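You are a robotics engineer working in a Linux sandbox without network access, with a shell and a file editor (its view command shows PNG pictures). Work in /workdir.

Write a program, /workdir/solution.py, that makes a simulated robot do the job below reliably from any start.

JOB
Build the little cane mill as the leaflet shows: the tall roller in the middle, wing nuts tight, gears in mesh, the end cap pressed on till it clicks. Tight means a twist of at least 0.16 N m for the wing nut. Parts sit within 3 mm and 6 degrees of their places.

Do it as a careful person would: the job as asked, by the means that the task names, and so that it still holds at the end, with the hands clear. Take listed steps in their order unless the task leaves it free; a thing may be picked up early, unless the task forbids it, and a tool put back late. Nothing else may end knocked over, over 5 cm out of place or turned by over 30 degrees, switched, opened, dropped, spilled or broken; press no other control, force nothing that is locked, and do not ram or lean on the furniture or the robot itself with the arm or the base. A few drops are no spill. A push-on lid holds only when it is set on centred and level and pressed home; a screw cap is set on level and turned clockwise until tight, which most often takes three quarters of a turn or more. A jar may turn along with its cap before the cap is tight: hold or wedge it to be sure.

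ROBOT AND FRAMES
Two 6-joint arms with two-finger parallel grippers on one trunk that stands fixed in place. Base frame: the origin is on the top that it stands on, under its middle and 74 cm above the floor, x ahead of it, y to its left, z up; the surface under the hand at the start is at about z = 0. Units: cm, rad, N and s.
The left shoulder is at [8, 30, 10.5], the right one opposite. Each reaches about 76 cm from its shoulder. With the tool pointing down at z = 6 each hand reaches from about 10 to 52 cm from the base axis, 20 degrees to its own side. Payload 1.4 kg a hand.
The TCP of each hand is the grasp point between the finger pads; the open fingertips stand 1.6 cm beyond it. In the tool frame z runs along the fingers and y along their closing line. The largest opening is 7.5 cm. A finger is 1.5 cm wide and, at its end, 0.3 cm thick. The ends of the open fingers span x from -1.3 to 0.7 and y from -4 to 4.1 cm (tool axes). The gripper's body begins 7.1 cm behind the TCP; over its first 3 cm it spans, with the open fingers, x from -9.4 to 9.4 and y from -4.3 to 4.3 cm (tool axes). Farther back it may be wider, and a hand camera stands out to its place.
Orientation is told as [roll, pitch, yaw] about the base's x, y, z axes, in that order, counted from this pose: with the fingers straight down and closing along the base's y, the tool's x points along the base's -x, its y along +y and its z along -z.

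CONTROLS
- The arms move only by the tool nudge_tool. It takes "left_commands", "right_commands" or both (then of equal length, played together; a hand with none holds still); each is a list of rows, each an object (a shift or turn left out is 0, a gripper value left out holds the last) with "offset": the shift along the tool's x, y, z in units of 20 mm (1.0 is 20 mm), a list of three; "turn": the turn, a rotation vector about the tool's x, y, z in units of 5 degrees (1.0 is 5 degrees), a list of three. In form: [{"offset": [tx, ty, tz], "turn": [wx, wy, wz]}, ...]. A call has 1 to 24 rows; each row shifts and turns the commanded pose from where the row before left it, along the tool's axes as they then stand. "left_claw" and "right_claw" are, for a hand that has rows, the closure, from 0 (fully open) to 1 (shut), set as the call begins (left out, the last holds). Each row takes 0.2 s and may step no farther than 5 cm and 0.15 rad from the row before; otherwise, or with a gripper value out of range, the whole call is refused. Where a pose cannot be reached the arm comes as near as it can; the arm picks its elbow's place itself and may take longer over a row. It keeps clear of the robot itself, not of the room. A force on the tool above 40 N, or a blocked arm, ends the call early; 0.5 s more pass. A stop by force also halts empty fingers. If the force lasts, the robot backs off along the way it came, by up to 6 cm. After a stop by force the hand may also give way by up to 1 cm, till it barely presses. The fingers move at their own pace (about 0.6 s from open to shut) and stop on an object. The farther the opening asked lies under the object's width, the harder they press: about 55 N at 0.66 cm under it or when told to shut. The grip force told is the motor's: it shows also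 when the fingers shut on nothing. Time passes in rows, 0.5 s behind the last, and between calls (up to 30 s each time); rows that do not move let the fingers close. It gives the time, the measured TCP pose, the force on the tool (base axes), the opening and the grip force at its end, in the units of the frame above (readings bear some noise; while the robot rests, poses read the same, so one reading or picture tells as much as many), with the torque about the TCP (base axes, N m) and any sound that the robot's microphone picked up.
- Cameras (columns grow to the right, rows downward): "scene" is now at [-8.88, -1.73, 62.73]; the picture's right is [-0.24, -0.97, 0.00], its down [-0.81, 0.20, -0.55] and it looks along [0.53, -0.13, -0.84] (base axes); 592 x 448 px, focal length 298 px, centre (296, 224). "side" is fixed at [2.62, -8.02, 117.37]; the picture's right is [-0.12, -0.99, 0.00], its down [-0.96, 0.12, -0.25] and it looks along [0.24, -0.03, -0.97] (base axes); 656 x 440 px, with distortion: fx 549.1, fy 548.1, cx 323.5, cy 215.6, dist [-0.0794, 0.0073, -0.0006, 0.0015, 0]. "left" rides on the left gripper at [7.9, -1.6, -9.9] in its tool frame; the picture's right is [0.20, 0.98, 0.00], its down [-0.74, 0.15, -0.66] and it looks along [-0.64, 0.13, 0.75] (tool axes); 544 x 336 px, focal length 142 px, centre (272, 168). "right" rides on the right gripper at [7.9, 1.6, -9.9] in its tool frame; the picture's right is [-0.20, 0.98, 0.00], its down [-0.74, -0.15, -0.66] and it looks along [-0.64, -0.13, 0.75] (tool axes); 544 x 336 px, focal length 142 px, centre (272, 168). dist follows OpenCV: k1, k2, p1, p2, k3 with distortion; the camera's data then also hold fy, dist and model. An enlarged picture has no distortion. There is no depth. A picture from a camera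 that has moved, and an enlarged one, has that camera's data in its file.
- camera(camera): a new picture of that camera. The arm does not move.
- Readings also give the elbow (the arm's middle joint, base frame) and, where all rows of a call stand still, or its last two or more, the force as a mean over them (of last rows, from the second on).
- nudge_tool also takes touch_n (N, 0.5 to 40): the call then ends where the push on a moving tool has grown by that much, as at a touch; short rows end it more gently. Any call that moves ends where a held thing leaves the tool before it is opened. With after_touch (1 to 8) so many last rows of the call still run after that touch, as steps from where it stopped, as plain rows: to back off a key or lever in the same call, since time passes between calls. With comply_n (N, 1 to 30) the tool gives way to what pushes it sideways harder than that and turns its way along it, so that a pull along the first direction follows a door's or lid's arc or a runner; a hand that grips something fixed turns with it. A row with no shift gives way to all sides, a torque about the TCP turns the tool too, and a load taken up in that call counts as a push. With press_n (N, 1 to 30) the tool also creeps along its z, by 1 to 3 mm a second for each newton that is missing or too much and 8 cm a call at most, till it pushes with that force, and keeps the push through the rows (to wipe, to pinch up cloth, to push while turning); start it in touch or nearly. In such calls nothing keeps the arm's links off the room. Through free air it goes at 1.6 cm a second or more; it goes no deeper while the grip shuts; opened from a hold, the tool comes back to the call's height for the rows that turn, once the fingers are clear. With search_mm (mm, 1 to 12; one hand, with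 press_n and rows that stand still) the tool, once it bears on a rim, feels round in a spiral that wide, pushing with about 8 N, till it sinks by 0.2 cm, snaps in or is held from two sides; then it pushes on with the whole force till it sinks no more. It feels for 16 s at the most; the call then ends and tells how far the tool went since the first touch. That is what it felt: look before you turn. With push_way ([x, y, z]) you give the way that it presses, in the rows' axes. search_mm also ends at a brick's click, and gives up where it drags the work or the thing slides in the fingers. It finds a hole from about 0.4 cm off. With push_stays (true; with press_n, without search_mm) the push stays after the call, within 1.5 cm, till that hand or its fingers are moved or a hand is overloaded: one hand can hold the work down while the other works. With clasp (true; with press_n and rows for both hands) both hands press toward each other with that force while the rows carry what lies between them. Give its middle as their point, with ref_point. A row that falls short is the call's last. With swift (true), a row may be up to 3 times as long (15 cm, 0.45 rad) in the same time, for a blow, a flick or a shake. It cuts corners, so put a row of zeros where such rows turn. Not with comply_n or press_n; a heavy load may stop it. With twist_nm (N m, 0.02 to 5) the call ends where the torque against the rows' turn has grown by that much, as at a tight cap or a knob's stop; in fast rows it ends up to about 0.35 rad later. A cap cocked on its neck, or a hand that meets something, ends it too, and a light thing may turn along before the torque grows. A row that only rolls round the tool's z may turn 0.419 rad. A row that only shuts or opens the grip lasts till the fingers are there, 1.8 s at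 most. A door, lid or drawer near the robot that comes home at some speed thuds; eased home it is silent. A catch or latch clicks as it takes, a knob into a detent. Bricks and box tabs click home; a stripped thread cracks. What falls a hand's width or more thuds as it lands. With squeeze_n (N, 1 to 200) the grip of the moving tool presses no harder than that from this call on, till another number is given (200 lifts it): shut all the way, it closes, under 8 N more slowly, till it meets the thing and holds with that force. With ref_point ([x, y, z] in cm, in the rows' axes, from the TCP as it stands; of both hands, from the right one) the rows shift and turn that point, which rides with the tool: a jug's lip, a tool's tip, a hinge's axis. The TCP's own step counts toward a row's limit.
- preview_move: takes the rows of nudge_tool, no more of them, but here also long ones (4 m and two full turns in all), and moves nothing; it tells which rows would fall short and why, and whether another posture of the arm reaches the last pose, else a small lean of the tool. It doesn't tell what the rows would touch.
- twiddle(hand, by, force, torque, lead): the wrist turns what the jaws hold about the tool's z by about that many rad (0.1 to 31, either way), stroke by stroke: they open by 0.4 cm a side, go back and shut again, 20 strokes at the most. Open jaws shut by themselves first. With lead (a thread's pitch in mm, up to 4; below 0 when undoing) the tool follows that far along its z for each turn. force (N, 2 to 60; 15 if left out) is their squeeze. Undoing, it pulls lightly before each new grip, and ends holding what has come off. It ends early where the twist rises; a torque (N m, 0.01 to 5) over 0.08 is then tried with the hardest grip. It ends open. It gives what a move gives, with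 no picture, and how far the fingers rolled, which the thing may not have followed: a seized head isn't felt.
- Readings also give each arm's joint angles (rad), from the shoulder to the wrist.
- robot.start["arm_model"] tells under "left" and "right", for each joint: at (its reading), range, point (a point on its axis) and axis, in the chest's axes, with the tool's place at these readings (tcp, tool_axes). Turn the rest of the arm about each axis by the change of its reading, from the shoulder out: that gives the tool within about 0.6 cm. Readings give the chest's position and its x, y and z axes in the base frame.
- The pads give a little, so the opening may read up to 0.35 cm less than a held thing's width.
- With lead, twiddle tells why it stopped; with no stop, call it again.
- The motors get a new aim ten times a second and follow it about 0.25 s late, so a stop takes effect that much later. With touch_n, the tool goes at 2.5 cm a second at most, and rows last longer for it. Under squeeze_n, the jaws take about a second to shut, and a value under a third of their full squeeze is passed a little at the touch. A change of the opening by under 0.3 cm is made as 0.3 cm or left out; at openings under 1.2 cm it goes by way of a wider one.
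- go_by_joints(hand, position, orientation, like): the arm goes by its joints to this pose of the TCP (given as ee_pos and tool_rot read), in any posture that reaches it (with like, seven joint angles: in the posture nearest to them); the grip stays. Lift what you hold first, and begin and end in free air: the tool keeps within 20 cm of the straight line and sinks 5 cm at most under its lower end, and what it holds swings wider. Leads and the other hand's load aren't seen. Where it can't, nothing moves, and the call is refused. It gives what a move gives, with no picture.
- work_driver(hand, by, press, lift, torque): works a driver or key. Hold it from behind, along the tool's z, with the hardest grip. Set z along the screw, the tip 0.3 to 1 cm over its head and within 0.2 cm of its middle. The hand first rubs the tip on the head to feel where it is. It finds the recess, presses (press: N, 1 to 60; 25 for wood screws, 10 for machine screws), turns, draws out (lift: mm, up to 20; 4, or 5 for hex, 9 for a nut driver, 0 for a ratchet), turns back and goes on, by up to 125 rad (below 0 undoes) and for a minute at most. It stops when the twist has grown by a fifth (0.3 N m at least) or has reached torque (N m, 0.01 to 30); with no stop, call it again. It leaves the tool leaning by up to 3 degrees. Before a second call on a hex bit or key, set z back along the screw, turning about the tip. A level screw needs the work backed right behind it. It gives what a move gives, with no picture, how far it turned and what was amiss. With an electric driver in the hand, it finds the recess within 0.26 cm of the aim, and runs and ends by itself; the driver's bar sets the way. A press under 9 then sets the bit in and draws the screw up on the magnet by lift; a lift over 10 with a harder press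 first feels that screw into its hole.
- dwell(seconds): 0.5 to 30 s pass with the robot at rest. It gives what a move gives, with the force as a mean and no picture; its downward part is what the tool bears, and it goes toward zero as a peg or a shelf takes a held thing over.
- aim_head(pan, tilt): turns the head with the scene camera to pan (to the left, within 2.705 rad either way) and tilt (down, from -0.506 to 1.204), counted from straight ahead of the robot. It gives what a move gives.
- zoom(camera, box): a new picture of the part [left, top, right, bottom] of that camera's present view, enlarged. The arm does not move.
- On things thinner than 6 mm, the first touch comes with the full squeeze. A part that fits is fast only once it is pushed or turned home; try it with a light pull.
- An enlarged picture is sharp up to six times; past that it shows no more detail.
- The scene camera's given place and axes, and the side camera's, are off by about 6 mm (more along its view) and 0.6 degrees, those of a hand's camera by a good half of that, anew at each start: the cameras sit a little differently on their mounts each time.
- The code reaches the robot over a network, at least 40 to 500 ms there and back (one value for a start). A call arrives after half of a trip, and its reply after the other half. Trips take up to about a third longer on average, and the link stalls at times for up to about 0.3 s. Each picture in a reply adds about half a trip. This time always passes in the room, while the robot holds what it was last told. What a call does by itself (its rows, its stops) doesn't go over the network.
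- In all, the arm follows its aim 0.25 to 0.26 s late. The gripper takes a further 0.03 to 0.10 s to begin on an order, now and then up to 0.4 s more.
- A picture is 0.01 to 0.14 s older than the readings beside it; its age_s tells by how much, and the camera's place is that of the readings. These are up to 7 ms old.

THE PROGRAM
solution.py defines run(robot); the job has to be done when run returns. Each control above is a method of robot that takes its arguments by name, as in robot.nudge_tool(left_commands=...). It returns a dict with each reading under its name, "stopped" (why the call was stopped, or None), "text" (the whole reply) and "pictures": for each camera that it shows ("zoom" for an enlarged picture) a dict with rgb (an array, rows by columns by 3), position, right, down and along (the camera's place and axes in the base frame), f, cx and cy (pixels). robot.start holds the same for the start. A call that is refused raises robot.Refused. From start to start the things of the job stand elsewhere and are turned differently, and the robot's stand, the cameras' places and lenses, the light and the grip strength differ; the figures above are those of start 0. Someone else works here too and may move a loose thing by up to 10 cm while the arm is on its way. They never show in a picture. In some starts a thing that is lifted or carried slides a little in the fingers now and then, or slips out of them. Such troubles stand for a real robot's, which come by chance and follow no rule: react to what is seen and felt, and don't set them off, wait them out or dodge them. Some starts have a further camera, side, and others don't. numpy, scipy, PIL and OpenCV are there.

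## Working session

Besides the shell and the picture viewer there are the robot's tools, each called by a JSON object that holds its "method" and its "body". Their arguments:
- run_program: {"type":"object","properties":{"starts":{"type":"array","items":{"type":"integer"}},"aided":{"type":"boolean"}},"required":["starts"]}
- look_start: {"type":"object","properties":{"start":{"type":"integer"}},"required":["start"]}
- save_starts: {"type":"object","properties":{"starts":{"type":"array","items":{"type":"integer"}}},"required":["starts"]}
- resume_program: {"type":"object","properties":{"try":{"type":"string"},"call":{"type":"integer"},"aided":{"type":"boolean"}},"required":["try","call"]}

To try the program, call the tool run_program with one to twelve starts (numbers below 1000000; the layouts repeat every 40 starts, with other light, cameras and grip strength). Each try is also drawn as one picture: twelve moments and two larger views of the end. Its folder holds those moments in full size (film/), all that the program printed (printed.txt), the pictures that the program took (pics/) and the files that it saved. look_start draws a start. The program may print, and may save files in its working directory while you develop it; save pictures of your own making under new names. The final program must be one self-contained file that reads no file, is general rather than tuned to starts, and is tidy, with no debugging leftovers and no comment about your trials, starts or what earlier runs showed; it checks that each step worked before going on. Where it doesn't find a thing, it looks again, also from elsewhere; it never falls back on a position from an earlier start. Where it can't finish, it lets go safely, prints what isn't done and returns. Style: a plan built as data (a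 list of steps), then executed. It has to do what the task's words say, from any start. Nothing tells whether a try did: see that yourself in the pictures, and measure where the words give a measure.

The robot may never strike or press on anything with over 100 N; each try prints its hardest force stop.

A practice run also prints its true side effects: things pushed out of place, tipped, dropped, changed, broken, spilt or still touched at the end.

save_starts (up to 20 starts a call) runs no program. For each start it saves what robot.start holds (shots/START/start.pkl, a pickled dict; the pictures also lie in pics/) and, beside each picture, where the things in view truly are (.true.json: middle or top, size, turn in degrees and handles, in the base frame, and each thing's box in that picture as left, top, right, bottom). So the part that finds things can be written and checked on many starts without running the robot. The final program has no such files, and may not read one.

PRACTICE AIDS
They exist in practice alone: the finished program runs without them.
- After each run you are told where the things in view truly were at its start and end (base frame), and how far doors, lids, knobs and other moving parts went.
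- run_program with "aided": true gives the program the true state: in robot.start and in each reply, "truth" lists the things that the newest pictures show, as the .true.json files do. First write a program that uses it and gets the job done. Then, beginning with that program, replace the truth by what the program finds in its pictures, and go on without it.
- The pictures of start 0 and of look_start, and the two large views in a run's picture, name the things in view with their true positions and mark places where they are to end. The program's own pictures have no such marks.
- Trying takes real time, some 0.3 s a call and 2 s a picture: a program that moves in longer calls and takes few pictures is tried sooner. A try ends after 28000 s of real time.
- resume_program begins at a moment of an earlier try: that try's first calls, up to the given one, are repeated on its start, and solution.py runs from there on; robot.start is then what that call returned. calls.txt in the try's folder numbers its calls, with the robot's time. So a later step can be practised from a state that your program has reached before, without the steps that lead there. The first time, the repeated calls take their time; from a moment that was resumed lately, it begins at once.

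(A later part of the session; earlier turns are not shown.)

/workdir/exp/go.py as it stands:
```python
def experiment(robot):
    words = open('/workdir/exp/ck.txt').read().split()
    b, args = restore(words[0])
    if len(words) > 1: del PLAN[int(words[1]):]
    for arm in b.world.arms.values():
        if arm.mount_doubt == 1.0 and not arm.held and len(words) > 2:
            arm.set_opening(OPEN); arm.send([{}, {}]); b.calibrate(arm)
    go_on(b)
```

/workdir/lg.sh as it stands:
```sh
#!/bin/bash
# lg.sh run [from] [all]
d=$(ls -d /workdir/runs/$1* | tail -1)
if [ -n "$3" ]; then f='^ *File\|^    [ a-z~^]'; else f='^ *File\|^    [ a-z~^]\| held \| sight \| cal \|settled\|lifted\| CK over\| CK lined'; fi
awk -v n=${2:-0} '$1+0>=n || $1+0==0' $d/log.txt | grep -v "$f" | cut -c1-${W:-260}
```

```bash
cd /workdir && cat src/j_hands.py
```

```text
# ---------------------------------------------------------------- picking up and putting down

CLEAR, FAINT = 0.33, 0.24
LOOKOUTS = np.array([(x, y, 0.0) for x in (-14, 14) for y in (-36, -14, 14, 36)])


def slips(arm):
    """How the held part may lie after it has pivoted between the pads or, if it is long, slid along them."""
    pivots = [turned(arm.in_hand, Y * angle * DEG, 0.5 * Z) for angle in (18, -18, 36, -36, 54, -54)]
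    shape, down = arm.held.kind.shape, unit(arm.tool[2, :3] * (-1, 0, -1))
    along = arm.in_hand[:3, shape.half.argmax()]
    ways = [down] + [way for way in (along, -along) if -0.5 < way @ down < 0.95]
    return [shifted(arm.in_hand, far * way) for far in (1.5, 2.5, 3.5, 4.5) for way in ways if far < shape.half.max()] + pivots


def well_held(arm):
    """Whether the pads still lie on one of the held part's holds."""
    points = [hold.point for hold in arm.held.kind.holds if abs(hold.width - arm.held_width) < 0.6]
    return np.linalg.norm(apply(arm.in_hand, points) - (-0.2, 0, 0.75), axis=1).min() < 1.4


class Hands:
    """What the arms can do with any part."""

    def __init__(self, robot):
        self.link, self.world = Link(robot), World()
        self.world.arms = {side: Arm(self.link, side) for side in ("left", "right")}
        self.eyes = Eyes(self.link, self.world)

    # ---- getting about

    def clear_the_view(self):
        """Raise both hands from where they start and swing them aside."""
        for arm in self.world.arms.values():
            T = arm.tool
            outward = unit((T[:3, 3] - ARM_BASE[arm.side]) * (1, 1, 0))
            arm.glide(shifted(turned(T, cross(outward, Z) * 25 * DEG, T[:3, 3]), Z * 10), step=3.0)
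            arm.follow([arm.q, np.array(PARKED[arm.side][0])])

    def park(self, arm, which=0):
        goal = np.array(PARKED[arm.side][which])
        if abs(arm.q - goal).max() > 0.1:
            arm.follow(self.world.find_path(arm, goal))
            arm.bias = np.eye(4)

    def reopen(self, arm, opening):
        """Set the empty fingers; where they might touch something meanwhile, first go part of the way to the parking place."""
        def room(q):
            return np.min([self.world.arm_clearance(arm, q, between) for between in np.linspace(arm.opening, opening, 4)], 0)

        if abs(opening - arm.opening) < 0.15:
            return
        if room(arm.q[None])[0] < 0.6:
            path = self.world.find_path(arm, np.array(PARKED[arm.side][0]))
            for i, leg in enumerate(np.linspace(path[:-1], path[1:], 40, axis=1)):
                clear = leg[room(leg) > 1.2]
                if len(clear):
                    arm.follow(path[:i + 1] + [clear[0]])
                    break
        arm.set_opening(opening)

    def travel(self, arm, T, opening=None):
        for other in self.world.arms.values():
            if other is not arm and not other.held:
                self.park(other)
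        if opening:
            self.reopen(arm, opening)
        if gap(arm.tool, T)[0] > 8:
            arm.bias = np.eye(4)
        q, room = arm.joints(T)
        if room < 0:
            raise Trouble(f"the {arm.side} arm doesn't reach there")
        arm.follow(self.world.find_path(arm, q), 0.7 if arm.held else 1.0)
        arm.settle(T, 0.25, 1)

    # ---- looking

    def scenery(self, point, without=()):
        """The shapes by which a hand near this point tells where it is."""
        if abs(point[1]) > HOLDERS[0][1] - 2:
            return [self.world.board]
        return [(FOOT_SHAPE, self.world.mill)] + [(p.detail or p.kind.shape, p.T) for p in self.world.seated() if p not in without]

    def viewpoints(self, arm, point):
        """Postures in which the hand's camera has a point before it, and the room round the arm in each."""
        q = np.random.default_rng(2).uniform([-2.2, -0.6, 0.6, -0.3, -0.8, -1.7], [2.2, 1.3, 2.4, 1.4, 0.8, 1.7], (45000, 6))
        tools = arm.tool_at(q)
        seen = np.linalg.inv(tools @ arm.mount)[:, :3] @ np.r_[point, 1]
        far = np.linalg.norm(seen, axis=1)
        good = (far > 20) & (far < 36) & (abs(seen[:, 0]) < 0.7 * seen[:, 2]) & (tools[:, 2, 2] < -0.45)
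        q = q[good & (seen[:, 1] < -0.05 * seen[:, 2]) & (seen[:, 1] > -0.75 * seen[:, 2])][:600]
        return q, self.world.arm_clearance(arm, q, OPEN, reach=9.0) if len(q) else np.zeros(0)

    def look_down_on(self, point):
        """Take a hand to where its camera has a steep, clear view of a point. Returns that arm, or None."""
        options = []
        for arm in self.world.arms.values():
            q, gaps = self.viewpoints(arm, point)
            q = q[(gaps > 4) & (arm.tool_at(q)[:, 2, 3] > 17)]
            for posture, eye in zip(q, arm.camera_at(q)[:, :3, 3]):
                options.append((unit(eye - point)[2] - 0.01 * np.linalg.norm(eye - point), arm, posture))
        if not options:
            return None
        _, arm, posture = max(options, key=lambda option: option[0])
        self.travel(arm, arm.tool_at(posture))
        return arm

    def look_past_arms(self, parkings):
        for which in parkings:
            if self.world.missing():
                for arm in self.world.arms.values():
                    self.park(arm, which)
                self.eyes.survey(self.eyes.tiles(), self.eyes.shoot_fixed)

    def look_closely(self, kinds):
        """Look for the missing parts of these kinds with the hands' cameras: where they may be, then all round."""
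        eyes, world = self.eyes, self.world
        for lead in world.open_leads(kinds)[:5]:
            arm = self.look_down_on(lead.middle) if world.missing([lead.kind]) else None
            if arm:
                eyes.name_part(next(group for group in SEARCHES if lead.kind in group), eyes.close_ups(arm), lead.middle)
        for point in [part.middle * (1, 1, 0) for part in world.lost[-1:]] + list(LOOKOUTS):
            arm = self.look_down_on(point) if world.missing(kinds) else None
            if arm:
                eyes.survey([eyes.shoot(arm.side, point, 38.0)], eyes.close_ups(arm))
        for lead in world.open_leads(kinds):
            if world.missing([lead.kind]):
                world.parts.append(lead)
        world.leads = []

    def locate_camera(self, arm, view, q, spread):
        wrist, covers = arm.chain(q)[0][4], self.world.solids(fixtures=False)
        camera = Unknown(arm.camera_at(q), spread, 3.3 * spread, about=wrist)
        fit = Fit([Sighting(view, shape, [T], [camera], covers) for shape, T in ((FOOT_SHAPE, self.world.mill), (BOARD_SHAPE, np.eye(4)))],
                  [camera]).hunt((1.0, 0.5, 0.2, 0.05, 0.0, 0.0), round(3 + 6 * spread))
        say("cal", arm.side, np.round(fit.support, 2), fit.counts, camera.T[:3, 3] - camera.guess[:3, 3], "%.2f" % (gap(camera.T, camera.guess)[1] / DEG))  # DEV
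        show("cal", fit)  # DEV
        return Sight(view, q, camera.T, wrist, fit.doubt(camera), fit.score * (fit.counts[0] > 150))

    def reconcile(self, arm, sights):
        """Fit each view anew, starting from what the others tell. Returns the sights that agree."""
        for i, sight in enumerate(sights):
            arm.learn([other for other in sights if other is not sight and other.score > CLEAR])
            sights[i] = max(sight, self.locate_camera(arm, sight.view, sight.q, 0.5), key=lambda one: one.score)
        clear = [sight for sight in sights if sight.score > CLEAR]
        say("misfits", arm.learn(clear))  # DEV
        return [sight for sight, misfit in zip(clear, arm.learn(clear)) if misfit < 2.5]

    def sight_fingers(self, arm):
        """Put the camera's place on the hand right by where the open fingers show."""
        view, mount = self.eyes.shoot(arm.side, apply(arm.tool, -0.6 * Z), 9.5), Unknown(arm.mount, 0.33, 0.3)
        view.covers = []
        fit = Fit([Sighting(view, open_fingers_shape(), [np.eye(4)], [mount])], [mount]).hunt((1.0, 0.4, 0.1, 0.0, 0.0), 12)
        say("fingers", arm.side, "%.2f" % fit.score, mount.x)  # DEV
        if fit.score > 0.5:
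            arm.first_mount, arm.mount_doubt, arm.errors[12:18] = mount.T, 0.13, 0.0

    def calibrate(self, arm):
        """Look at the mill from several postures, to learn where the hand truly is."""
        q, gaps = self.viewpoints(arm, 3.0 * Z)
        sights, good = [], []
        while len(good) < 6 and len(sights) < 12:
            spread = [1.3, 0.9, 0.7, 0.6, 0.5, 0.5][len(good)]
            choice = q[gaps >= min(3.0 + 4.0 * spread, np.sort(gaps)[-12])]
            novelty = [np.linalg.norm((choice - sight.q) * [2, 1.5, 1.5, 1.5, 1.5, 0.7], axis=1) for sight in sights]
            merit = np.min(novelty, 0) if sights else -np.linalg.norm(choice - np.median(choice, 0), axis=1)
            self.travel(arm, arm.tool_at(choice[merit.argmax()]))
            if arm.mount_doubt == 1.0:
                self.sight_fingers(arm)
            sights.append(self.locate_camera(arm, self.eyes.shoot(arm.side, 3.0 * Z, 30.0), arm.q, spread))
            good = [sight for sight in sights if sight.score > CLEAR]
            if len(good) >= 6:
                good = self.reconcile(arm, sights)
            if good:
                arm.learn(good)
        say("errors", arm.errors / ERROR_SIZES)  # DEV
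        if len(good) < 4:
            raise Trouble(f"the {arm.side} hand's camera doesn't make out the mill")

    def sight_loose(self, arm, part):
        """Look at a part from over it, and put right both its pose and the hand's. Returns whether it lies as was thought."""
        kind, world = part.kind, self.world
        covers, size = world.covers([part]), 2 * min(kind.shape.radius, 6.5) + 3
        near, far = self.eyes.shoot(arm.side, part.middle, size), self.eyes.shoot_fixed(part.middle, 2 * kind.shape.radius + 4)
        place = Unknown(part.T, 0.15, min(3.0, 10 / kind.shape.radius), about=part.middle)
        tool, cameras = Unknown(arm.tool, 0.3, 0.4), [Unknown(view.C, 0.05, 0.001) for view in far]
        close = Sighting(near, kind.shape, [place], [tool, arm.mount], covers)
        distant = [Sighting(view, kind.shape, [place], [camera], covers) for view, camera in zip(far, cameras)]
        Fit(distant, [place]).run((1.0, 0.2, 0.0))
        Fit([close], [tool]).hunt((1.3, 0.6, 0.2, 0.0), 4, 0.5)
        fit = Fit([close] + distant, [place, tool] + cameras).run((0.3, 0.1, 0.0, 0.0))
        say("sight", kind.name, np.round(fit.support, 2), fit.counts, "part", place.T[:3, 3] - part.T[:3, 3], "tool", tool.T[:3, 3] - arm.tool[:3, 3])  # DEV
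        show("sight", fit)  # DEV
        if fit.score > CLEAR and gap(tool.T, arm.tool)[0] < 1.0:
            part.T = place.T
            arm.seen_at(tool.T)
            return True
        self.find_again(arm, part)
        return False

    def find_again(self, arm, part):
        self.world.lose(part)
        if not self.eyes.name_part([part.kind], self.eyes.close_ups(arm), part.middle, 6.0):
            raise Trouble(f"the {part.kind.name} is no longer where it was")
        self.world.parts[-1].misses = part.misses

    def fit_scene(self, arm, views, part, place, at_mill, loose=(), doubt=1.0, least=CLEAR):
        """Fit a part's place (in the hand if it is held), at the mill also the hand's pose and those of the parts
        that sit loosely there. Returns how well the hand's camera sees the part, and how well it or else the fixed
        cameras see where the hand is."""
        tool, covers = Unknown(arm.tool, 0.25 * doubt, 0.4 * doubt), self.world.covers([part])
        links, solid = ([tool, place], arm.tool @ place.T) if part is arm.held else ([place], place.T)
        fixed = {view: Unknown(view.C, 0.1 if at_mill else 0.04, 0.001) for view in views if view.camera != arm.side}
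        eyes = {view: [fixed[view]] if view in fixed else [tool, arm.mount] for view in views}
        wobbly = [Unknown(p.seat, 0.03, [0.7, 0.7, 2.0]) for p in loose]
        scenery = [(shape, T, T) for shape, T in self.scenery(solid[:3, 3], [part, *loose])]
        scenery += [(p.detail or p.kind.shape, p.T, unknown) for p, unknown in zip(loose, wobbly)]
        around = [Sighting(view, shape, [link], eyes[view], [c for c in covers if c[1] is not T] + [(part.kind.solid, solid)], 300)
                  for view in views for shape, T, link in scenery if at_mill]
        around = [s for s in around if len(s.trace()[1]) > 15]
        itself = [Sighting(view, part.kind.shape, links, eyes[view], covers) for view in views]
        for group, unknown in ((around, tool), (itself, place)):
            if any(s.view not in fixed for s in group):
                Fit([s for s in group if s.view not in fixed], [unknown]).hunt((1.0, 0.4, 0.1, 0.0), 4, 0.4)
        blind = at_mill and sum(len(s.trace()[1]) for s in around if s.view not in fixed) < 120
        fit = Fit(itself + around, [tool, place, *fixed.values(), *wobbly])
        fit.best_of([fit.x, np.r_[np.zeros(6), fit.x[6:]]][:1 + at_mill], (0.5, 0.15, 0.0, 0.0)[1 - blind:], 0.48)
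        seen, afar = ([fit.score_of([s for s in group if (s.view in fixed) == far]) for group in (itself, around)] for far in (False, True))
        if blind:
            seen[1] = min(afar)
        elif sum(count for s, count in zip(itself, fit.counts) if s.view in fixed) > 150:
            seen[1] = max(seen[1], min(seen[0], *afar) - 0.1)
        say("held" if part is arm.held else "seen", part.kind.name, np.round(seen, 2), np.round(fit.support[:len(itself)], 2), fit.counts[:len(itself)], "place", (place.T @ pose(part.kind.middle) - place.guess @ pose(part.kind.middle))[:3, 3], rotvec(inv(place.guess) @ place.T) / DEG, "tool", tool.T[:3, 3] - arm.tool[:3, 3], "%.1f" % (gap(tool.T, arm.tool)[1] / DEG))  # DEV
        show("held", fit)  # DEV
        if seen[1] > least:
            arm.seen_at(tool.T)
            for p, unknown in zip(loose, wobbly):
                p.T = unknown.T
        return seen

    def sight_held(self, arm, at_mill=False, loose=(), doubt=1.0):
        """Look at the held part, to put right how it lies in the hand."""
        self.check_grip(arm)
        part, kind = arm.held, arm.held.kind
        T, size = arm.tool @ arm.in_hand, min(kind.shape.radius, 6.0)
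        end, middle = T[:3, 3], apply(T, kind.middle)
        spans = [(end, 6.0), ((end + middle) / 2, 12 + 2 * size)] if at_mill else [(middle, 2 * size + 3)]
        views = [self.eyes.shoot(arm.side, *span) for span in spans] + self.eyes.shoot_fixed(middle, 2 * kind.shape.radius + 8)
        tries = [(arm.in_hand, wider, CLEAR) for wider in (doubt, 2.0, 4.0)] + [(slip, 2.5, CLEAR + 0.05) for slip in slips(arm)]
        for guess, wider, least in tries + [(arm.in_hand, doubt, FAINT)]:
            grip = Unknown(guess, 0.15 * wider, 3.0 * wider, about=0.5 * Z)
            seen = self.fit_scene(arm, views, part, grip, at_mill, loose, min(wider, 2.5), least)
            if min(seen[:1 + at_mill]) > least:
                arm.in_hand = grip.T
                part.T = arm.tool @ arm.in_hand
                return
        raise Trouble(f"the {kind.name} in the hand can't be made out")

    def sight_seated(self, arm, part, turn=2.0):
        """Look at a part in the mill. Returns its pose as seen, or None."""
        size = part.kind.shape.radius
        views = [self.eyes.shoot(arm.side, part.middle, 2 * min(size, 6.0) + 8)] + self.eyes.shoot_fixed(part.middle, 2 * size + 8)
        for wider, angle in [(1.0, 0.0)] + [(3.0, angle) for angle in part.kind.other_turns()]:
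            place = Unknown(part.T @ spin(angle), 0.12 * wider, [1.5 * wider, 1.5 * wider, turn * wider], about=part.middle)
            if self.fit_scene(arm, views, part, place, True, doubt=min(wider, 2.0))[0] > CLEAR + 0.05 * (angle != 0):
                return place.T
        return None

    # ---- taking and letting go

    def widest(self, arm, T, width, part):
        """How far the fingers can open round a part, with the tool at T."""
        q = arm.joints(np.array([T, T @ pose(-Z * APPROACH / 2)]))[0]
        openings = [min(OPEN, round(width + play, 1)) for play in (1.8, 1.4, 1.0, LEAST_PLAY)]
        gaps = [self.world.arm_clearance(arm, q, opening, [part], reach=0.5).min() for opening in openings]
        return next(opening for opening, room in zip(openings, gaps) if room > min(0.3, gaps[-1] - 0.03))

    def pick_up(self, route):
        """Grip and lift a part. Returns False where the grip has to be chosen anew."""
        arm, part = route.arm, route.part
        part.T, part.misses = route.start, part.misses + ((arm.side, route.start @ route.grip),)
        opening = self.widest(arm, part.T @ route.grip, route.width, part)
        self.travel(arm, part.T @ route.grip @ pose(-Z * APPROACH), opening)
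        if not self.sight_loose(arm, part):
            return False
        T = part.T @ route.grip
        if self.world.arm_clearance(arm, arm.joints(T[None])[0], opening, [part])[0] < -0.12:
            return False
        arm.glide(T @ pose(-Z * 2.5))
        arm.settle(T @ pose(-Z * 2.5), 0.1, 2)
        reply = arm.glide(T, step=0.6, touch_n=12)
        arm.settle(T, 0.08, 2)
        if part.kind is NUT and abs(part.tilt - 90 * DEG) < 15 * DEG:
            arm.reach(shifted(T, -Z * (self.world.clearance(T[None], hand_balls(arm.side, opening), [])[0] + 0.15)), step=0.3)
        say("at grip", reply["stopped"], (inv(T) @ arm.tool)[:3, 3], "open %.2f/%.2f" % (arm.opening, opening), reply[arm.side + "_ft_force"])  # DEV
        reply = arm.set_opening(0.0)
        say("gripped %.2f of %.2f" % (arm.opening, route.width), reply[arm.side + "_gripper_force"], reply[arm.side + "_ft_force"])  # DEV
        on_corners = part.kind is GEAR and HUB_FLATS + 0.17 < arm.opening < 3.0
        if on_corners or not -0.45 < arm.opening - route.width < 0.25:
            arm.set_opening(opening)
            arm.glide(T @ pose(-Z * APPROACH))
            if on_corners:
                part.T = part.T @ spin(30 * DEG)
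                return False
            self.find_again(arm, part)
            raise Trouble(f"the grip on the {part.kind.name} missed")
        arm.held, arm.in_hand, arm.held_width, part.home = part, inv(route.grip), arm.opening, part.T
        T, arm.sent = arm.tool, arm.read()
        reply = arm.reach(T, shifted(T, Z * 1.0), shifted(T, Z * 3.2), step=0.7)
        say("lifted", reply[arm.side + "_ft_force"], "%.2f" % arm.opening, arm.tool[:3, 3] - T[:3, 3], (arm.q - arm.joints(shifted(T, Z * 3.2))[0]) / DEG)  # DEV
        arm.settle(shifted(T, Z * 3.2), 0.3, 2)
        self.sight_held(arm)
        if not well_held(arm):
            self.set_down(arm, Spot(part.home, 1), part.home)
            return False
        part.misses = ()
        return True

    def shove(self, parts):
        """Slide one of these parts with the fingertips to where it is easier to grip."""
        options = [option for part in parts if part.kind.shape.radius < 4.5 for option in shoves(self.world, part)]
        if not options:
            raise Trouble(f"no {parts[0].kind.name} is within reach")
        _, arm, part, start, move = max(options, key=lambda option: option[0])
        say("shove", arm.side, part.middle, move, "lean %.0f" % (angle_between(start[:3, 2], -Z) / DEG), ["%.1f" % o[0] for o in options])  # DEV
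        before = part.middle
        self.travel(arm, shifted(start, 3 * Z), SHOVE_OPENING)
        if self.sight_loose(arm, part):
            start = shifted(start, (part.middle - before) * (1, 1, 0))
            arm.glide(start, step=0.6, touch_n=12)
            arm.settle(start, 0.1, 2)
            arm.glide(shifted(start, move), step=0.4, touch_n=15)
            way, T = unit(move), arm.tool
            part.T = shifted(part.T, way * max((T - start)[:3, 3] @ way - 0.8, 0))
            arm.glide(shifted(T, -0.7 * way), shifted(T, 3 * Z - 0.7 * way), step=0.6)
            self.find_again(arm, part)

    def check_grip(self, arm):
        if arm.opening < arm.held_width - 0.25:
            part, arm.held = arm.held, None
            part.T = arm.tool @ arm.in_hand
            self.world.lose(part)
            raise Trouble(f"the {part.kind.name} slipped out of the fingers")

    def carry(self, route):
        """Bring the held part over the next spot of its route. Returns that spot and the part's pose there."""
        arm = route.arm
        for _ in range(3):
            grip = arm.in_hand
            spot, T = route.next_spot(inv(grip))
            self.travel(arm, station(T, *spot.way[-1]) @ inv(grip))
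            self.sight_held(arm)
            if alike(grip, arm.in_hand):
                return spot, T
        raise Trouble(f"the {route.part.kind.name} keeps shifting in the fingers")

    def let_go(self, arm):
        part, T = arm.held, arm.tool
        part.T, arm.held = T @ arm.in_hand, None
        arm.reach(T, step=0.6)
        arm.set_opening(self.widest(arm, T, arm.held_width + 0.15, part))
        say("opened", (inv(T) @ arm.tool)[:3, 3], rotvec(inv(T) @ arm.tool) / DEG)  # DEV
        arm.glide(T @ pose(-Z * APPROACH), step=1.0)

    def move_part(self, arm, T):
        A = arm.tool @ arm.in_hand
        shares = np.linspace(0, 1, 2 + int(gap(A, T)[1] / 0.1))[1:]
        arm.glide(*[blend(A, T, s) @ inv(arm.in_hand) for s in shares], step=0.6)
        arm.settle(T @ inv(arm.in_hand), 0.08, 2)
        arm.held.T = arm.tool @ arm.in_hand

    def line_up(self, arm, seat, entry, aside=0.0, loose=(), aim=None):
        """Bring the held part straight over a seat, till its end is about to enter. Returns the seat as it was seen."""
        kind = arm.held.kind
        for look in range(6):
            self.sight_held(arm, True, loose, 1.0 if look == 0 else 0.5)
            T, seat = arm.held.T, aim() if aim else seat
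            if kind.turns == 24:
                seat = seat @ spin(rotvec(inv(seat) @ T)[2])
            off, allowed = inv(shifted(seat, aside)) @ T, 0.11 + 0.02 * look
            say("  off", off[:3, 3] - Z * entry, rotvec(off) / DEG)  # DEV
            tilt, turn = angle_between(off[:3, 2], Z), abs(rotvec(off)[2])
            true = tilt < min(1.5 * DEG, allowed / kind.shape.half[:2].max()) and turn < (allowed / 12 if kind is BRIDGE else 3 * DEG)
            if math.hypot(*off[:2, 3]) < allowed and true and off[2, 3] < entry + 0.55:
                break
            if math.hypot(*off[:2, 3]) > 2.5 or tilt > 14 * DEG:
                raise Trouble(f"the {kind.name} has shifted in the fingers")
            self.move_part(arm, shifted(seat, aside + Z * (entry + 0.3)))
        return seat

    def height_over(self, arm, seat):
        arm.held.T = arm.tool @ arm.in_hand
        return arm.held.T[2, 3] - seat[2, 3]

    def lower(self, arm, seat, ledges=(), most=12.0, twist=0.0, firm=3.0):
        """Let the held part down till it bears on something with the most force allowed, or lightly on its seat.
        Returns how far short of the seat it stays."""
        height, force, arm.sent = self.height_over(arm, seat), 0.0, arm.aim(arm.q)
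        for _ in range(40):
            stride = 0.15 if force else min([1.2] + [max(height - ledge + 0.35, 0.5) for ledge in ledges if height > ledge - 0.2])
            goal = shifted(seat, Z * max(height - stride, -0.1))
            turns = np.array([1, -1, 0]) * twist * min(4 * force / most, 3) if force and twist and height > 0.3 else (0,)
            reply = arm.reach(*[goal @ spin(turn) @ inv(arm.in_hand) for turn in turns], force=force, step=0.4)
            asked, before, height = height - goal[2, 3] + seat[2, 3], height, self.height_over(arm, seat)
            say("   down %.0f" % force, arm.held.T[:3, 3] - seat[:3, 3], rotvec(arm.held.T @ inv(seat)) / DEG, reply[arm.side + "_ft_force"], extra(reply))  # DEV
            self.check_grip(arm)
            if height < -0.2 or height < 0.25 and force >= firm or force >= most and before - height < 0.1:
                break
            if height < 0.15 or before - height < max(0.55 * asked, 0.1):
                force += 3.0
            elif before - height > 0.3:
                force = 0.0
        return height

    def put_in(self, arm, seat, ledges, loose=(), aim=None, **how):
        """Line the held part up and lower it into its seat; where it catches, lift it and try a little aside."""
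        for attempt in range(6):
            aside = 0.17 * (attempt > 1) * rot(Z * attempt * 2.4) @ X
            seen = self.line_up(arm, seat, ledges[0], aside, loose, aim)
            checkpoint(self, "lined", arm.side, seen, ledges)  # DEV
            if self.lower(arm, shifted(seen, aside), ledges, **how) < 0.3:
                return seen
            arm.reach(shifted(arm.tool, Z * (ledges[0] + 0.8 - self.height_over(arm, seat))), step=0.5)
        raise Trouble(f"the {arm.held.kind.name} doesn't go in")

    def ease_down(self, arm, seat, shoulder, loose):
        """Work the held part down over a shoulder in small circles, till it is seen to lie on its seat."""
        for attempt in range(6):
            heights = shoulder + np.linspace(0.35, -0.45, 16)
            asides = [0.3 * rot(Z * (2.1 * i + attempt)) @ X for i in range(len(heights))]
            arm.reach(*[shifted(seat, Z * height + aside) @ inv(arm.in_hand) for height, aside in zip(heights, asides)], step=0.6)
            self.lower(arm, seat, most=3.0)
            self.sight_held(arm, True, loose, 0.5)
            say("  eased", (inv(seat) @ arm.held.T)[:3, 3], "%.1f" % (arm.held.tilt / DEG))  # DEV
            if self.height_over(arm, seat) < 0.3 and arm.held.tilt < 1.7 * DEG:
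                return
            self.move_part(arm, shifted(seat, Z * (shoulder + 0.5)))
        raise Trouble(f"the {arm.held.kind.name} doesn't go down")

    def set_down(self, arm, spot, T):
        """Let the held part go at a spot on its way."""
        part = arm.held
        if spot.socket:
            self.put_in(arm, T, (2.0,))
        else:
            self.lower(arm, T, most=3.0)
        self.let_go(arm)
        part.T = (spot.rest or spot).T
        if spot.rest not in (None, spot) and part.kind.turns < 24:
            self.find_again(arm, part)

    def rise(self, arm):
        """Draw the hand and what it holds straight up, out of whatever it is in."""
        for _ in range(8):
            goal = shifted(arm.tool, Z * 1.6)
            q, room = arm.joints(goal)
            if room < 0 or arm.room(q[None], arm.opening)[0] < 0:
                return
            if self.world.arm_clearance(arm, arm.q[None], arm.opening, load=self.world.load_of(arm))[0] > 0.4:
                return
            arm.glide(goal, step=0.6)
```

```bash
cd /workdir && cat src/e_arm.py src/i_steps.py; cat harness.py exp/drops.py
```

```text
# ---------------------------------------------------------------- the hands' and arms' bodies

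OPEN = 7.5
FINGERTIP = np.array([0.0, 0.0, 1.6])
CAMERA_BOX = {"left": (8.25, -1.7, -10.3), "right": (8.25, 1.7, -10.3)}
PARKED = {"left": [(1.9, -0.1, 1.75, 0.95, 0, 0), (1.0, -0.5, 1.2, 1.2, 0, 0)],
          "right": [(-2.35, 0.2, 1.55, 0.9, 0, 0), (-1.2, -0.5, 1.2, 1.2, 0, 0)]}


def finger_thickness(z):
    return float(np.interp(z, [-4.5, -2.0, 0.0, 1.6], [2.4, 1.4, 0.7, 0.3]))


def finger_shape(sign):
    """A finger in the tool's frame, with its pad at y = 0."""
    s = Shape(0.3)
    for outline in ([(0.65, 1.6), (-0.7, 1.6), (-4.5, -2.4), (-4.5, -6.3), (0.9, -6.3)],
                    [(-4.5, -2.4), (-9.5, -4.5), (-9.5, -6.3), (-4.5, -6.3)]):
        s.block([(x, 0, z) for x, z in outline], [(x, sign * finger_thickness(z), z) for x, z in outline], False)
    return s.finish()


def open_fingers_shape():
    """The outline that the hand's camera sees of its open fingers, in the tool's frame."""
    s = Shape(0.08)
    corners = np.array([(0.577, 2.304, -4.942), (0.564, 0.761, -1.227), (0.537, 0.278, 1.574), (0.468, 0.021, 1.553),
                        (-0.708, -0.018, 1.37), (-3.763, 0.129, -2.051)]) + Y * OPEN / 2
    for (a, b), sign in itertools.product(zip(corners, corners[1:]), (1, -1)):
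        s.line(a * (1, sign, 1), b * (1, sign, 1))
    return s.finish()


def palm_shape():
    s = Shape(0.3)
    s.box(-9.6, 1.0, -4.4, 4.4, -8.3, -5.3, False)
    s.drum(3.1, -19.0, -8.3, (-HAND_OFFSET, 0))
    return s.finish()


FINGER_SHAPES, PALM_SHAPE = {sign: finger_shape(sign) for sign in (1, -1)}, palm_shape()


def hand_covers(T, opening):
    fingers = [(shape, T @ pose(Y * sign * opening / 2)) for sign, shape in FINGER_SHAPES.items()]
    return fingers + [(PALM_SHAPE, T)]


@lru_cache(maxsize=None)
def hand_balls(side, opening):
    """Balls (x, y, z, radius) that fill a hand, in the tool's frame."""
    balls = []
    for z in (1.42, 1.0, 0.55, 0.05, -0.5, -1.15, -1.9, -2.75, -3.7, -4.7):
        r = finger_thickness(z) / 2
        back = np.interp(z, [-4.5, -2.4, 1.6], [-9.5, -4.5, -0.7]) + 1.1 * r
        for x in np.linspace(back, 0.7 - 0.8 * r, min(6, round((0.7 - back) / 0.45))):
            balls += [(x, sign * (opening / 2 + r), z, r) for sign in (1, -1)]
    balls += [(x, y, -7.0, 2.0) for x in np.linspace(-8.2, -0.4, 5) for y in (-3.1, -1.0, 1.0, 3.1)]
    balls += [(-HAND_OFFSET, 0, z, 3.5) for z in (-10, -13, -16)] + [(-8, 0, -9.5, 2.0)]
    balls += [(*p, 1.2) for p in np.linspace((-0.5, 0, -11.5), CAMERA_BOX[side], 7)[:-1]]
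    return np.array(balls + [(*CAMERA_BOX[side], 2.2)])


def link_ends(points, axes):
    """The thick parts of an arm as (from, to, radius)."""
    base, shoulder, elbow, bend, wrist = (points[..., i, :] for i in range(5))
    motor = wrist - 7.0 * axes[..., 4, :]
    return [(base - 8 * Z, shoulder, 4.5), (shoulder, elbow, 4.2), (elbow, bend, 4.2), (bend, motor, 3.8),
            (wrist, motor, 3.3)]


def line_distance(pts, a, b):
    off, along = pts - a, b - a
    share = np.clip((off * along).sum(-1) / (along * along).sum(-1), 0, 1)
    return np.linalg.norm(off - share[..., None] * along, axis=-1)


def body_clearance(side, points, axes, T, opening):
    """For postures of an arm in the base frame, how far its hand keeps from that arm, the foot plates and the parked arm."""
    finger = np.array([(-0.1, -0.2, 0.1, 1.8), (-3.7, 1.3, -2.7, 1.2), (-0.2, 1.4, -5.7, 2.1), (-6.5, 1.0, -6.5, 2.8)])
    balls = np.vstack([finger + (0, opening / 2, 0, 0), (-7.2, 1.6, -8.3, 3.5), (-1.7, 1.2, -8.3, 3.7)])
    balls = np.vstack([balls, balls * (1, -1, 1, 1), (*CAMERA_BOX[side][:2], -11.0, 2.0)])
    pts = balls[:, :3] @ T[:, :3, :3].transpose(0, 2, 1) + T[:, None, :3, 3]
    other = "left" if side == "right" else "right"
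    shoulder, elbow, parked = points[:, 1:2], points[:, 2:3], chain(other, PARKED[other][0])[0][1:3]
    gaps = [np.linalg.norm(np.maximum(abs(pts - base + 6 * Z) - (1.3, 7.9, 0), 0), axis=-1) - 2.3 for base in ARM_BASE.values()]
    gaps = np.min(gaps + [line_distance(pts, shoulder, elbow) - 4.1, line_distance(pts, *parked) - 5.2], 0) - balls[:, 3]
    wrist = np.stack([points[:, 3], points[:, 4], points[:, 4] - 7.0 * axes[:, 4]], 1)
    return np.hstack([gaps, np.linalg.norm(pts[:, -1:] - shoulder, axis=-1) - 7.4, line_distance(wrist, *parked) - 9.0]).min(1)


# ---------------------------------------------------------------- an arm: its errors and its moves

ERROR_SIZES = np.r_[[0.7] * 3, [0.8 * DEG] * 3, [2.0 * DEG] * 6, [0.3] * 3, [0.3 * DEG] * 3, [0.5 * DEG] * 3]
STIFFNESS = np.array([300.0, 350.0, 220.0, 17.0, 10.0, 10.0])


class Trouble(Exception):
    """A step went otherwise than planned."""


class Link:
    """The robot, with its latest readings and the number of clicks that it has heard."""

    def __init__(self, robot):
        self.robot, self.last, self.clicks = robot, robot.start, 0

    def call(self, name, **arguments):
        try:
            reply = getattr(self.robot, name)(**arguments)
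        except self.robot.Refused as refusal:
            raise Trouble(f"{name} was refused: {refusal}") from refusal
        if "left_ee_pos" in reply:
            self.last = reply
        self.clicks += bool(re.search(r"heard:.*(snap|click)", reply["text"]))
        return reply


@dataclass(eq=False)
class Sight:
    """By a view taken at the readings q, the camera was at C; cov is the doubt of that, as a twist round `about`."""
    view: View
    q: np.ndarray
    C: np.ndarray
    about: np.ndarray
    cov: np.ndarray
    score: float


def rows_through(poses):
    steps = [inv(A) @ B for A, B in zip(poses, poses[1:])]
    return [{"offset": (D[:3, 3] / 2).tolist(), "turn": (rotvec(D) / (5 * DEG)).tolist()} for D in steps]


class Arm:
    """One arm. Its methods take true poses in the world; the readings differ from those by
    errors of its stand, joints and camera mount, which it learns from pictures of the mill."""

    def __init__(self, link, side):
        self.link, self.side = link, side
        self.stand, self.bias = np.eye(4), np.eye(4)
        self.first_mount, self.mount_doubt = inv(self.read()) @ camera_pose(link.robot.start["pictures"][side]), 1.0
        self.errors, self.caution = np.zeros(len(ERROR_SIZES)), 0.0
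        self.held, self.in_hand, self.held_width, self.sent = None, None, 0.0, self.read()

    # ---- where it is

    def read(self):
        return read_pose(self.link.last, self.side)

    @property
    def q(self):
        return joints_for(self.side, self.read())[0]

    @property
    def opening(self):
        return float(self.link.last[self.side + "_grip_width"])

    @property
    def base(self):
        e = self.errors
        return self.bias @ self.stand @ shifted(turned(np.eye(4), e[3:6], ARM_BASE[self.side]), e[:3])

    @property
    def mount(self):
        return pose(self.mount_doubt * self.errors[12:15], rot(self.errors[15:18])) @ self.first_mount

    def _slack(self, q):
        """By how much the true joint angles exceed the readings: offsets, and sag under the arm's weight."""
        lean = np.sin(np.cumsum(q[..., 1:4], -1) - [0, FOREARM_BEND, FOREARM_BEND])
        load = np.cumsum((lean * [1.0, 0.6, 0.2])[..., ::-1], -1)[..., ::-1]
        slack = np.broadcast_to(self.errors[6:12], q.shape).copy()
        slack[..., 1:4] += load * self.errors[18:21]
        return slack

    def chain(self, q):
        points, axes, T = chain(self.side, q + self._slack(q))
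        base = self.base
        return apply(base, points), axes @ base[:3, :3].T, base @ T

    def tool_at(self, q):
        return self.chain(np.asarray(q, float))[2]

    @property
    def tool(self):
        return self.tool_at(self.q)

    def joints(self, T):
        """The readings at which the tool has these poses, and how far inside the limits they lie."""
        true, room = joints_for(self.side, inv(self.base) @ T)
        q = true - self._slack(true - self._slack(true))
        room = np.minimum(room, np.minimum(q - JOINT_LOW, JOINT_HIGH - q).min(-1))
        return q, np.minimum(room, q[..., 2] - FOREARM_BEND - 0.25)

    def room(self, q, opening):
        """How far the hand keeps from the robot itself: truly, and by the readings, which the robot's own guard goes by."""
        (points, axes, T), back = self.chain(q), inv(self.stand)
        truly = body_clearance(self.side, apply(back, points), axes @ back[:3, :3].T, back @ T, opening) - 0.25
        return np.minimum(truly, body_clearance(self.side, *chain(self.side, q), opening)) - self.caution

    def droop(self, q):
        """The torque (N m) with which the held part's weight tries to pivot it between the pads."""
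        if not self.held:
            return np.zeros(len(q))
        lever = apply(self.in_hand, self.held.kind.centre) / 100
        return abs(self.tool_at(q)[:, 2, :3] @ cross(lever, Y)) * self.held.kind.weight

    def covers(self, whole=True):
        """The arm, or only what its own camera may see of it, as things that hide others in a picture."""
        points, axes, T = self.chain(self.q)
        links = Shape()
        for a, b, r in link_ends(points, axes)[:None if whole else 2]:
            along = 0.8 * r * unit(b - a)
            links.rod(a - along, b + along, r + 0.8)
        if whole:
            box = apply(T, CAMERA_BOX[self.side])
            links.rod(apply(T, (-1, 0, -11.5)), box, 1.0)
            links.rod(box - 1.6 * T[:3, 2], box + 1.6 * T[:3, 2], 1.8)
        return [(links.finish(), np.eye(4))] + hand_covers(T, self.opening)

    def seen_at(self, T):
        """Take in where the tool truly is; this holds for the poses near by."""
        self.bias = T @ inv(self.tool) @ self.bias

    def camera_at(self, q):
        return self.tool_at(q) @ self.mount

    def learn(self, sights):
        """Fit the errors to some sights. Returns how far each then disagrees, in units of its doubt."""
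        qs, seen, abouts = (np.array([getattr(sight, name) for sight in sights]) for name in ("q", "C", "about"))
        floor = np.diag([0.06] * 3 + [0.12 * DEG] * 3) ** 2
        whiten, unseen = np.linalg.inv(np.linalg.cholesky([sight.cov + floor for sight in sights])), np.linalg.inv(seen)

        def misfits(x):
            self.errors = x * ERROR_SIZES
            D = self.camera_at(qs) @ unseen
            shift = np.einsum("nij,nj->ni", D[:, :3, :3], abouts) + D[:, :3, 3] - abouts
            return np.einsum("nij,nj->ni", whiten, np.hstack([shift, Rotation.from_matrix(D[:, :3, :3]).as_rotvec()]))

        def softened(x):
            each = misfits(x)
            return np.r_[(each / (1 + (each ** 2).mean(1, keepdims=True) / 4) ** 0.25).ravel(), x]

        return np.sqrt((misfits(optimize.least_squares(softened, self.errors / ERROR_SIZES, max_nfev=15).x) ** 2).mean(1))

    # ---- moving

    def aim(self, q, force=0.0):
        """The poses to command for these readings. The joints give way under the held part's weight,
        and under the force with which it is to press down."""
        points, axes, T = chain(self.side, q)
        if not self.held:
            return T
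        centre = T[..., :3, :] @ np.r_[apply(self.in_hand, self.held.kind.centre), 1.0]
        torques = (cross((centre[..., None, :] - points) / 100, Z * (force - self.held.kind.weight)) * axes).sum(-1)
        return chain(self.side, q - torques / STIFFNESS)[2]

    def send(self, rows, opening=None, **options):
        """Play rows; returns the last reply. Ends at the first call that is stopped."""
        if opening is not None:
            options[self.side + "_claw"] = float(np.clip(1 - opening / OPEN, 0, 1))
        for first in range(0, len(rows), 24):
            reply = self.link.call("nudge_tool", **{self.side + "_commands": rows[first:first + 24]}, **options)
            if "robot's body" in reply["text"]:
                self.caution += 0.3
                raise Trouble(f"the {self.side} hand came too near its own arm")
            if reply["stopped"]:
                break
        return reply

    def play(self, poses, opening=None, **options):
        """Command these poses, going on from the last one commanded."""
        rows, self.sent = rows_through([self.sent, *poses]), poses[-1]
        reply = self.send(rows, opening, **options)
        if reply["stopped"]:
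            self.sent = self.aim(self.q)
        return reply

    def follow(self, path, pace=1.0):
        """Go along a path of joint readings, slower near its ends and corners."""
        self.sent, poses = self.aim(path[0]), []
        for a, b in zip(path, path[1:]):
            T = chain(self.side, np.linspace(a, b, 41))[2]
            turn = Rotation.from_matrix(T[:-1, :3, :3].transpose(0, 2, 1) @ T[1:, :3, :3]).magnitude()
            effort = np.maximum(np.linalg.norm(np.diff(T[:, :3, 3], axis=0), axis=1) / 4.2, turn / 0.14)
            done = np.r_[0, np.cumsum(effort / pace + 1e-9)]
            count = math.ceil(done[-1] + 1.0)
            speed = np.minimum(np.minimum(np.arange(count) + 1, np.arange(count, 0, -1)) / 2, 1)
            shares = np.interp(np.cumsum(speed) / speed.sum() * done[-1], done, np.linspace(0, 1, 41))
            poses += list(self.aim(a + np.outer(shares, b - a)))
        reply = self.play(poses)
        if reply["stopped"] or gap(self.read(), chain(self.side, path[-1])[2])[0] > 2.5:
            raise Trouble(f"the {self.side} arm fell short of its way ({reply['stopped']})")

    def reach(self, *targets, force=0.0, step=1.5, **options):
        """Command straight lines through true poses. What the hand touches holds it back like a spring."""
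        poses, A, pushed = [], self.tool, self.sent
        for B in targets:
            far, turn = np.maximum(gap(A, B), gap(pushed, self.aim(self.joints(B)[0], force)))
            shares = np.linspace(0, 1, max(1, math.ceil(max(far / step, turn / 0.11))) + 1)[1:]
            line = self.aim(self.joints(np.array([blend(A, B, s) for s in shares]))[0], force)
            lag = pushed @ inv(self.aim(self.joints(A)[0], force))
            poses += [blend(lag @ T, T, s) for T, s in zip(line, shares)]
            A, pushed = B, poses[-1]
        return self.play(poses, **options)

    def glide(self, *targets, **options):
        """Go through true poses in free air, making up for what the hand is off by now."""
        self.sent = self.aim(self.q)
        return self.reach(*targets, **options)

    def settle(self, T, within=0.06, tries=3):
        """Correct the pose till the readings agree with T."""
        for _ in range(tries):
            far, turn = gap(self.tool, T)
            if far < within and turn < 5 * within * DEG + 0.2 * DEG:
                return
            self.glide(T)

    def sweep(self, poses, opening, **options):
        """Set the fingers, and once they are there go through true poses, one to a row."""
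        self.sent = self.aim(self.q)
        return self.play([self.sent] * 3 + list(self.aim(self.joints(np.array(poses))[0])), opening, **options)

    def set_opening(self, opening, **options):
        return self.send([{}], opening, **options)


# ---------------------------------------------------------------- the plan


@dataclass(eq=False)
class Step:
    """What to do with a part: its seat on the foot, the heights over the seat at which it may catch
    on its way down, its heading there (degrees) and the most force (N) that it is pushed with."""
    name: str
    skill: str
    kind: Kind
    seat: tuple
    ledges: tuple = ()
    heading: float = 0.0
    push: float = 12.0


PLAN = [
    Step("put in the middle bush", "slip_on", BUSH, (0, 0, 1.1), (1.4,)),
    Step("put in the right bush", "slip_on", BUSH, (0, -5, 1.1), (1.4,)),
    Step("put in the left bush", "slip_on", BUSH, (0, 5, 1.1), (1.4,)),
    Step("put in the tall roller", "slip_on", KING_ROLLER, (0, 0, 1.4), (2.0,)),
    Step("put in the right roller", "slip_on", SIDE_ROLLER, (0, -5, 1.4), (2.0,)),
    Step("put in the left roller", "slip_on", SIDE_ROLLER, (0, 5, 1.4), (2.0,)),
    Step("put on the right spacer", "slip_on", SPACER, (0, -10.8, 2.55), (10.35,)),
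    Step("put on the left spacer", "slip_on", SPACER, (0, 10.8, 2.55), (10.35,)),
    Step("put on the bridge", "lay_bridge", BRIDGE, (0, 0, 10.05), (6.45, 5.55, 3.15, 2.85, 1.0)),
    Step("start the right wing nut", "screw_on", NUT, (0, -10.8, 11.9), (1.0,)),
    Step("tighten the right wing nut", "tighten", NUT, (0, -10.8, 11.1)),
    Step("start the left wing nut", "screw_on", NUT, (0, 10.8, 11.9), (1.0,)),
    Step("tighten the left wing nut", "tighten", NUT, (0, 10.8, 11.1)),
    Step("put on the middle gear", "key_on", GEAR, (0, 0, 11.1), (5.4, 4.5)),
    Step("mesh the right gear", "key_on", GEAR, (0, -5, 11.1), (2.1, 1.2), 15),
    Step("mesh the left gear", "key_on", GEAR, (0, 5, 11.1), (2.1, 1.2), 15),
    Step("put on the crank", "key_on", CRANK, (0, 0, 13.5), (3.0, 2.1), 30, 6.0),
    Step("press on the end cap", "press_on", CAP, (0, 0, 15.6), (0.9,), push=33.0),
]
HOVER = 1.0
THREAD_PITCH, TIGHT = 0.125, 0.34

# ======== dev harness
import os, pickle, sys, time, traceback, io
np.set_printoptions(precision=2, suppress=True, linewidth=200)
_D = dict(n=0, t0=time.time(), img=0, robot=None)
def say(*a):
    with open('log.txt', 'a') as f: print('%4d %4.0f' % (_D['n'], time.time() - _D['t0']), *a, file=f)
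def show(tag, fit):
    os.makedirs('dbg', exist_ok=True); views = []
    for s in fit.sightings:
        if s.view not in views: views.append(s.view)
    ims = []
    for v in views:
        im = v.rgb[..., ::-1].copy()
        for s in fit.sightings:
            if s.view is v:
                for p in s.trace()[1]: cv2.circle(im, tuple((p * 16).astype(int)), 9, (0, 255, 0), -1, cv2.LINE_AA, 4)
        ims.append(cv2.copyMakeBorder(im, 0, 448 - im.shape[0], 0, 0, 0))
    cv2.imwrite('dbg/%04d_%s.jpg' % (_D['n'], tag), np.hstack(ims), [1, 90])
_NAMED = lambda: {**{'K' + k.name: k for k in KINDS}, **{'S' + s.name: s for s in PLAN}, **{n: v for n, v in globals().items() if n.endswith('_SHAPE') or isinstance(v, type) and v.__module__ == Shape.__module__}}
class _P(pickle.Pickler):
    def persistent_id(s, o):
        if isinstance(o, _Robot): return 'robot'
        return s.names.get(id(o))
class _U(pickle.Unpickler):
    def persistent_load(s, n): return _D['robot'] if n == 'robot' else _NAMED()[n]
def checkpoint(b, tag, *args):
    os.makedirs('ck', exist_ok=True)
    with open('ck/%04d.pkl' % _D['n'], 'wb') as f:
        p = _P(f); p.names = {id(v): n for n, v in _NAMED().items()}; p.dump((b, tag, args, None))
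    say('CK', tag, *[a.name for a in args if isinstance(a, Step)])
def restore(path):
    b, tag, args, parts = _U(open(path, 'rb')).load()
    b.link.clicks = getattr(b.link, 'clicks', 0); b.link.last = _D['robot'].start; _D['n'] = int(os.path.basename(path)[:4])
    for a in b.world.arms.values(): _old_arm(a)
    return b, args
def extra(r): return ' / '.join(l for l in r['text'].splitlines() if not l.startswith(('time_s', 'left_', 'right_', 'chest', 'head', 'left joints', 'right joints')))[:500]
def truths(*names):
    if not _D['robot'].start.get('truth'): return ''
    r = _D['robot'].camera(camera='scene')
    return [(t['centre'], t['yaw'], t['tilt']) for t in r.get('truth', []) if any(n in t['name'] for n in names)]
def snap(b, tag, camera, point, height):
    os.makedirs('dbg', exist_ok=True); cv2.imwrite('dbg/%04d_%s.jpg' % (_D['n'], tag), b.eyes.shoot(camera, np.array(point, float), height).rgb[..., ::-1])
class _Robot:
    def __init__(s, r): s.r, s.start, s.Refused = r, r.start, r.Refused
    def __getattr__(s, name):
        f = getattr(s.r, name)
        def call(**k):
            r = f(**k); _D['n'] += 1; _D['last'] = r
            if r.get('truth'): _D['truth'] = r['truth']
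            if name not in ('zoom', 'camera'):
                with open('moves.txt', 'a') as o: print(_D['n'], name, {a: (len(v) if 'commands' in a else v) for a, v in k.items()}, '|', extra(r), file=o)
            return r
        return call
_run = run
def run(robot):
    _D['robot'] = robot = _Robot(robot); _D['t0'] = time.time()
    try: experiment(robot)
    except Exception: say(traceback.format_exc())
    say('END')
def experiment(robot): _run(robot)
def go_on(b): b.work(); b.withdraw()
def _old_arm(a):
    if hasattr(a, 'drawn_mount'):
        a.first_mount, a.mount_doubt = a.drawn_mount @ pose(a.errors[12:15], rot(a.errors[15:18])), 1.0; a.errors[12:18] = 0; del a.drawn_mount
# practice: open the fingers on purpose once for some kinds, part of the way, to exercise the recovery
_DROPS = [['wing nut', 'gear', 'gear', 'crank', 'end cap'], ['spacer', 'gear', 'crank', 'end cap'], ['bridge', 'wing nut', 'gear', 'crank'], ['side roller', 'wing nut', 'crank', 'end cap']]
def inject(b, todo, seed):
    rng, carry, last = np.random.default_rng(seed), Hands.carry, [None]
    def dropping(self, route):
        arm, name = route.arm, route.part.kind.name
        if name not in todo or last[0] == (name, len(self.world.seated())): return carry(self, route)
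        todo.remove(name); last[0] = (name, len(self.world.seated()))
        self.sight_held(arm)
        spot, T = route.next_spot(inv(arm.in_hand))
        for other in self.world.arms.values():
            if other is not arm: self.park(other)
        path = np.array(self.world.find_path(arm, arm.joints(station(T, *spot.way[-1]) @ inv(arm.in_hand))[0]))
        done = np.r_[0, np.cumsum(np.linalg.norm(np.diff(arm.tool_at(path)[:, :3, 3], axis=0), axis=1))]
        far = rng.uniform(0.15, 0.6) * done[-1]; i = np.searchsorted(done, far)
        arm.follow(list(path[:i]) + [path[i - 1] + (path[i] - path[i - 1]) * (far - done[i - 1]) / (done[i] - done[i - 1])], 0.7)
        say('INJECT', name, (arm.tool @ arm.in_hand)[:3, 3])
        arm.set_opening(min(arm.opening + 1.5, OPEN)); self.link.call('dwell', seconds=2.0); arm.set_opening(0.0)
        say('LANDED', truths(name.split()[-1]))
        raise Trouble('practice drop')
    Hands.carry = dropping
def experiment(robot):
    start = int(os.getcwd().rsplit('start', 1)[1])
    b = Builder(robot); b.get_ready()
    inject(b, list(_DROPS[{247: 0, 248: 1, 250: 2, 252: 3, 254: 0, 256: 1, 257: 2, 245: 3}.get(start, 0)]), start)
    try: b.work(); print('built')
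    except Exception: say('GAVE UP', traceback.format_exc()); print('not built')
    b.withdraw()
```

```bash
cd /workdir && export OMP_NUM_THREADS=1 OPENBLAS_NUM_THREADS=1 && ls runs/052_start247/ck | tr '\n' ' ' && echo "/workdir/runs/052_start247/ck/0235.pkl 4" > exp/ck.txt && python3 build.py dev exp/go.py && W=200 ./lg.sh 052_start247 225 | head -30
```

```text
0061.pkl 0101.pkl 0123.pkl 0132.pkl 0144.pkl 0165.pkl 0175.pkl 0187.pkl 0205.pkl 0223.pkl 0235.pkl 0250.pkl 0257.pkl 0263.pkl 0269.pkl 0275.pkl 0281.pkl 0282.pkl 3005 lines
 225  588    down 0 [-0.08 -0.01  0.02] [-0.08 -0.02 -0.11] [0.2, -0.1, 2.6] 
 226  592    down 3 [-0.09 -0.   -0.02] [ 0.28  0.06 -0.07] [-1.8, 3.4, 4.5] 
 228  598 opened [-0.05 -0.1  -0.01] [ 0.11 -0.12  0.01]
 232  602 seen bush [0.64 0.54] [0.64 0.61 0.  ] [295, 207, 0] place [ 0.03 -0.05 -0.01] [-0.81 -0.3  -0.  ] tool [ 0.02  0.01 -0.02] 0.1
 233  604 TRUE [([32.5, -7.0, 3.5], 163.0, 0), ([32.5, -2.0, 3.5], 119.0, 0), ([32.5, 3.0, 3.5], 156.0, 0)]
 235  605 mill 0.61 [450, 293] [ 0. -0. -0.] -0.02
 235  605 CK step put in the tall roller
 235  608 route put in the tall roller left 1.5 [14.06 19.98  7.54] tilt 0 w 4.65 lean 20 [0.   0.3  5.72]
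 244  622 at grip None [-0.02 -0.01  0.06] open 6.35/6.40 [1.8, 1.0, -0.1]
 245  627 gripped 4.62 of 4.65 50.8 [0.0, 0.2, 0.2]
 250  647 TROUBLE the king roller in the hand can't be made out 
 250  647 CK step put in the tall roller
 257  702 TROUBLE the king roller in the hand can't be made out 
 257  702 CK step put in the tall roller
 263  765 TROUBLE the king roller in the hand can't be made out 
 263  765 CK step put in the tall roller
 269  831 TROUBLE the king roller in the hand can't be made out 
 269  831 CK step put in the tall roller
 275  888 TROUBLE the king roller in the hand can't be made out 
 275  888 CK step put in the tall roller
 281  951 TROUBLE the king roller in the hand can't be made out 
 281  951 CK step put in the tall roller
 282  991 TROUBLE the left arm fell short of its way (stopped in row 2 (left hand): the force on the tool passed its limit at 41 N (the readings are from after the stop); the commanded pose is now the
 282  991 CK step put in the tall roller
 288 1020 TROUBLE the king roller in the hand can't be made out 
 288 1020 GAVE UP Traceback (most recent call last):
<run_path>.Trouble: the king roller in the hand can't be made out

 299 1140 END
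```

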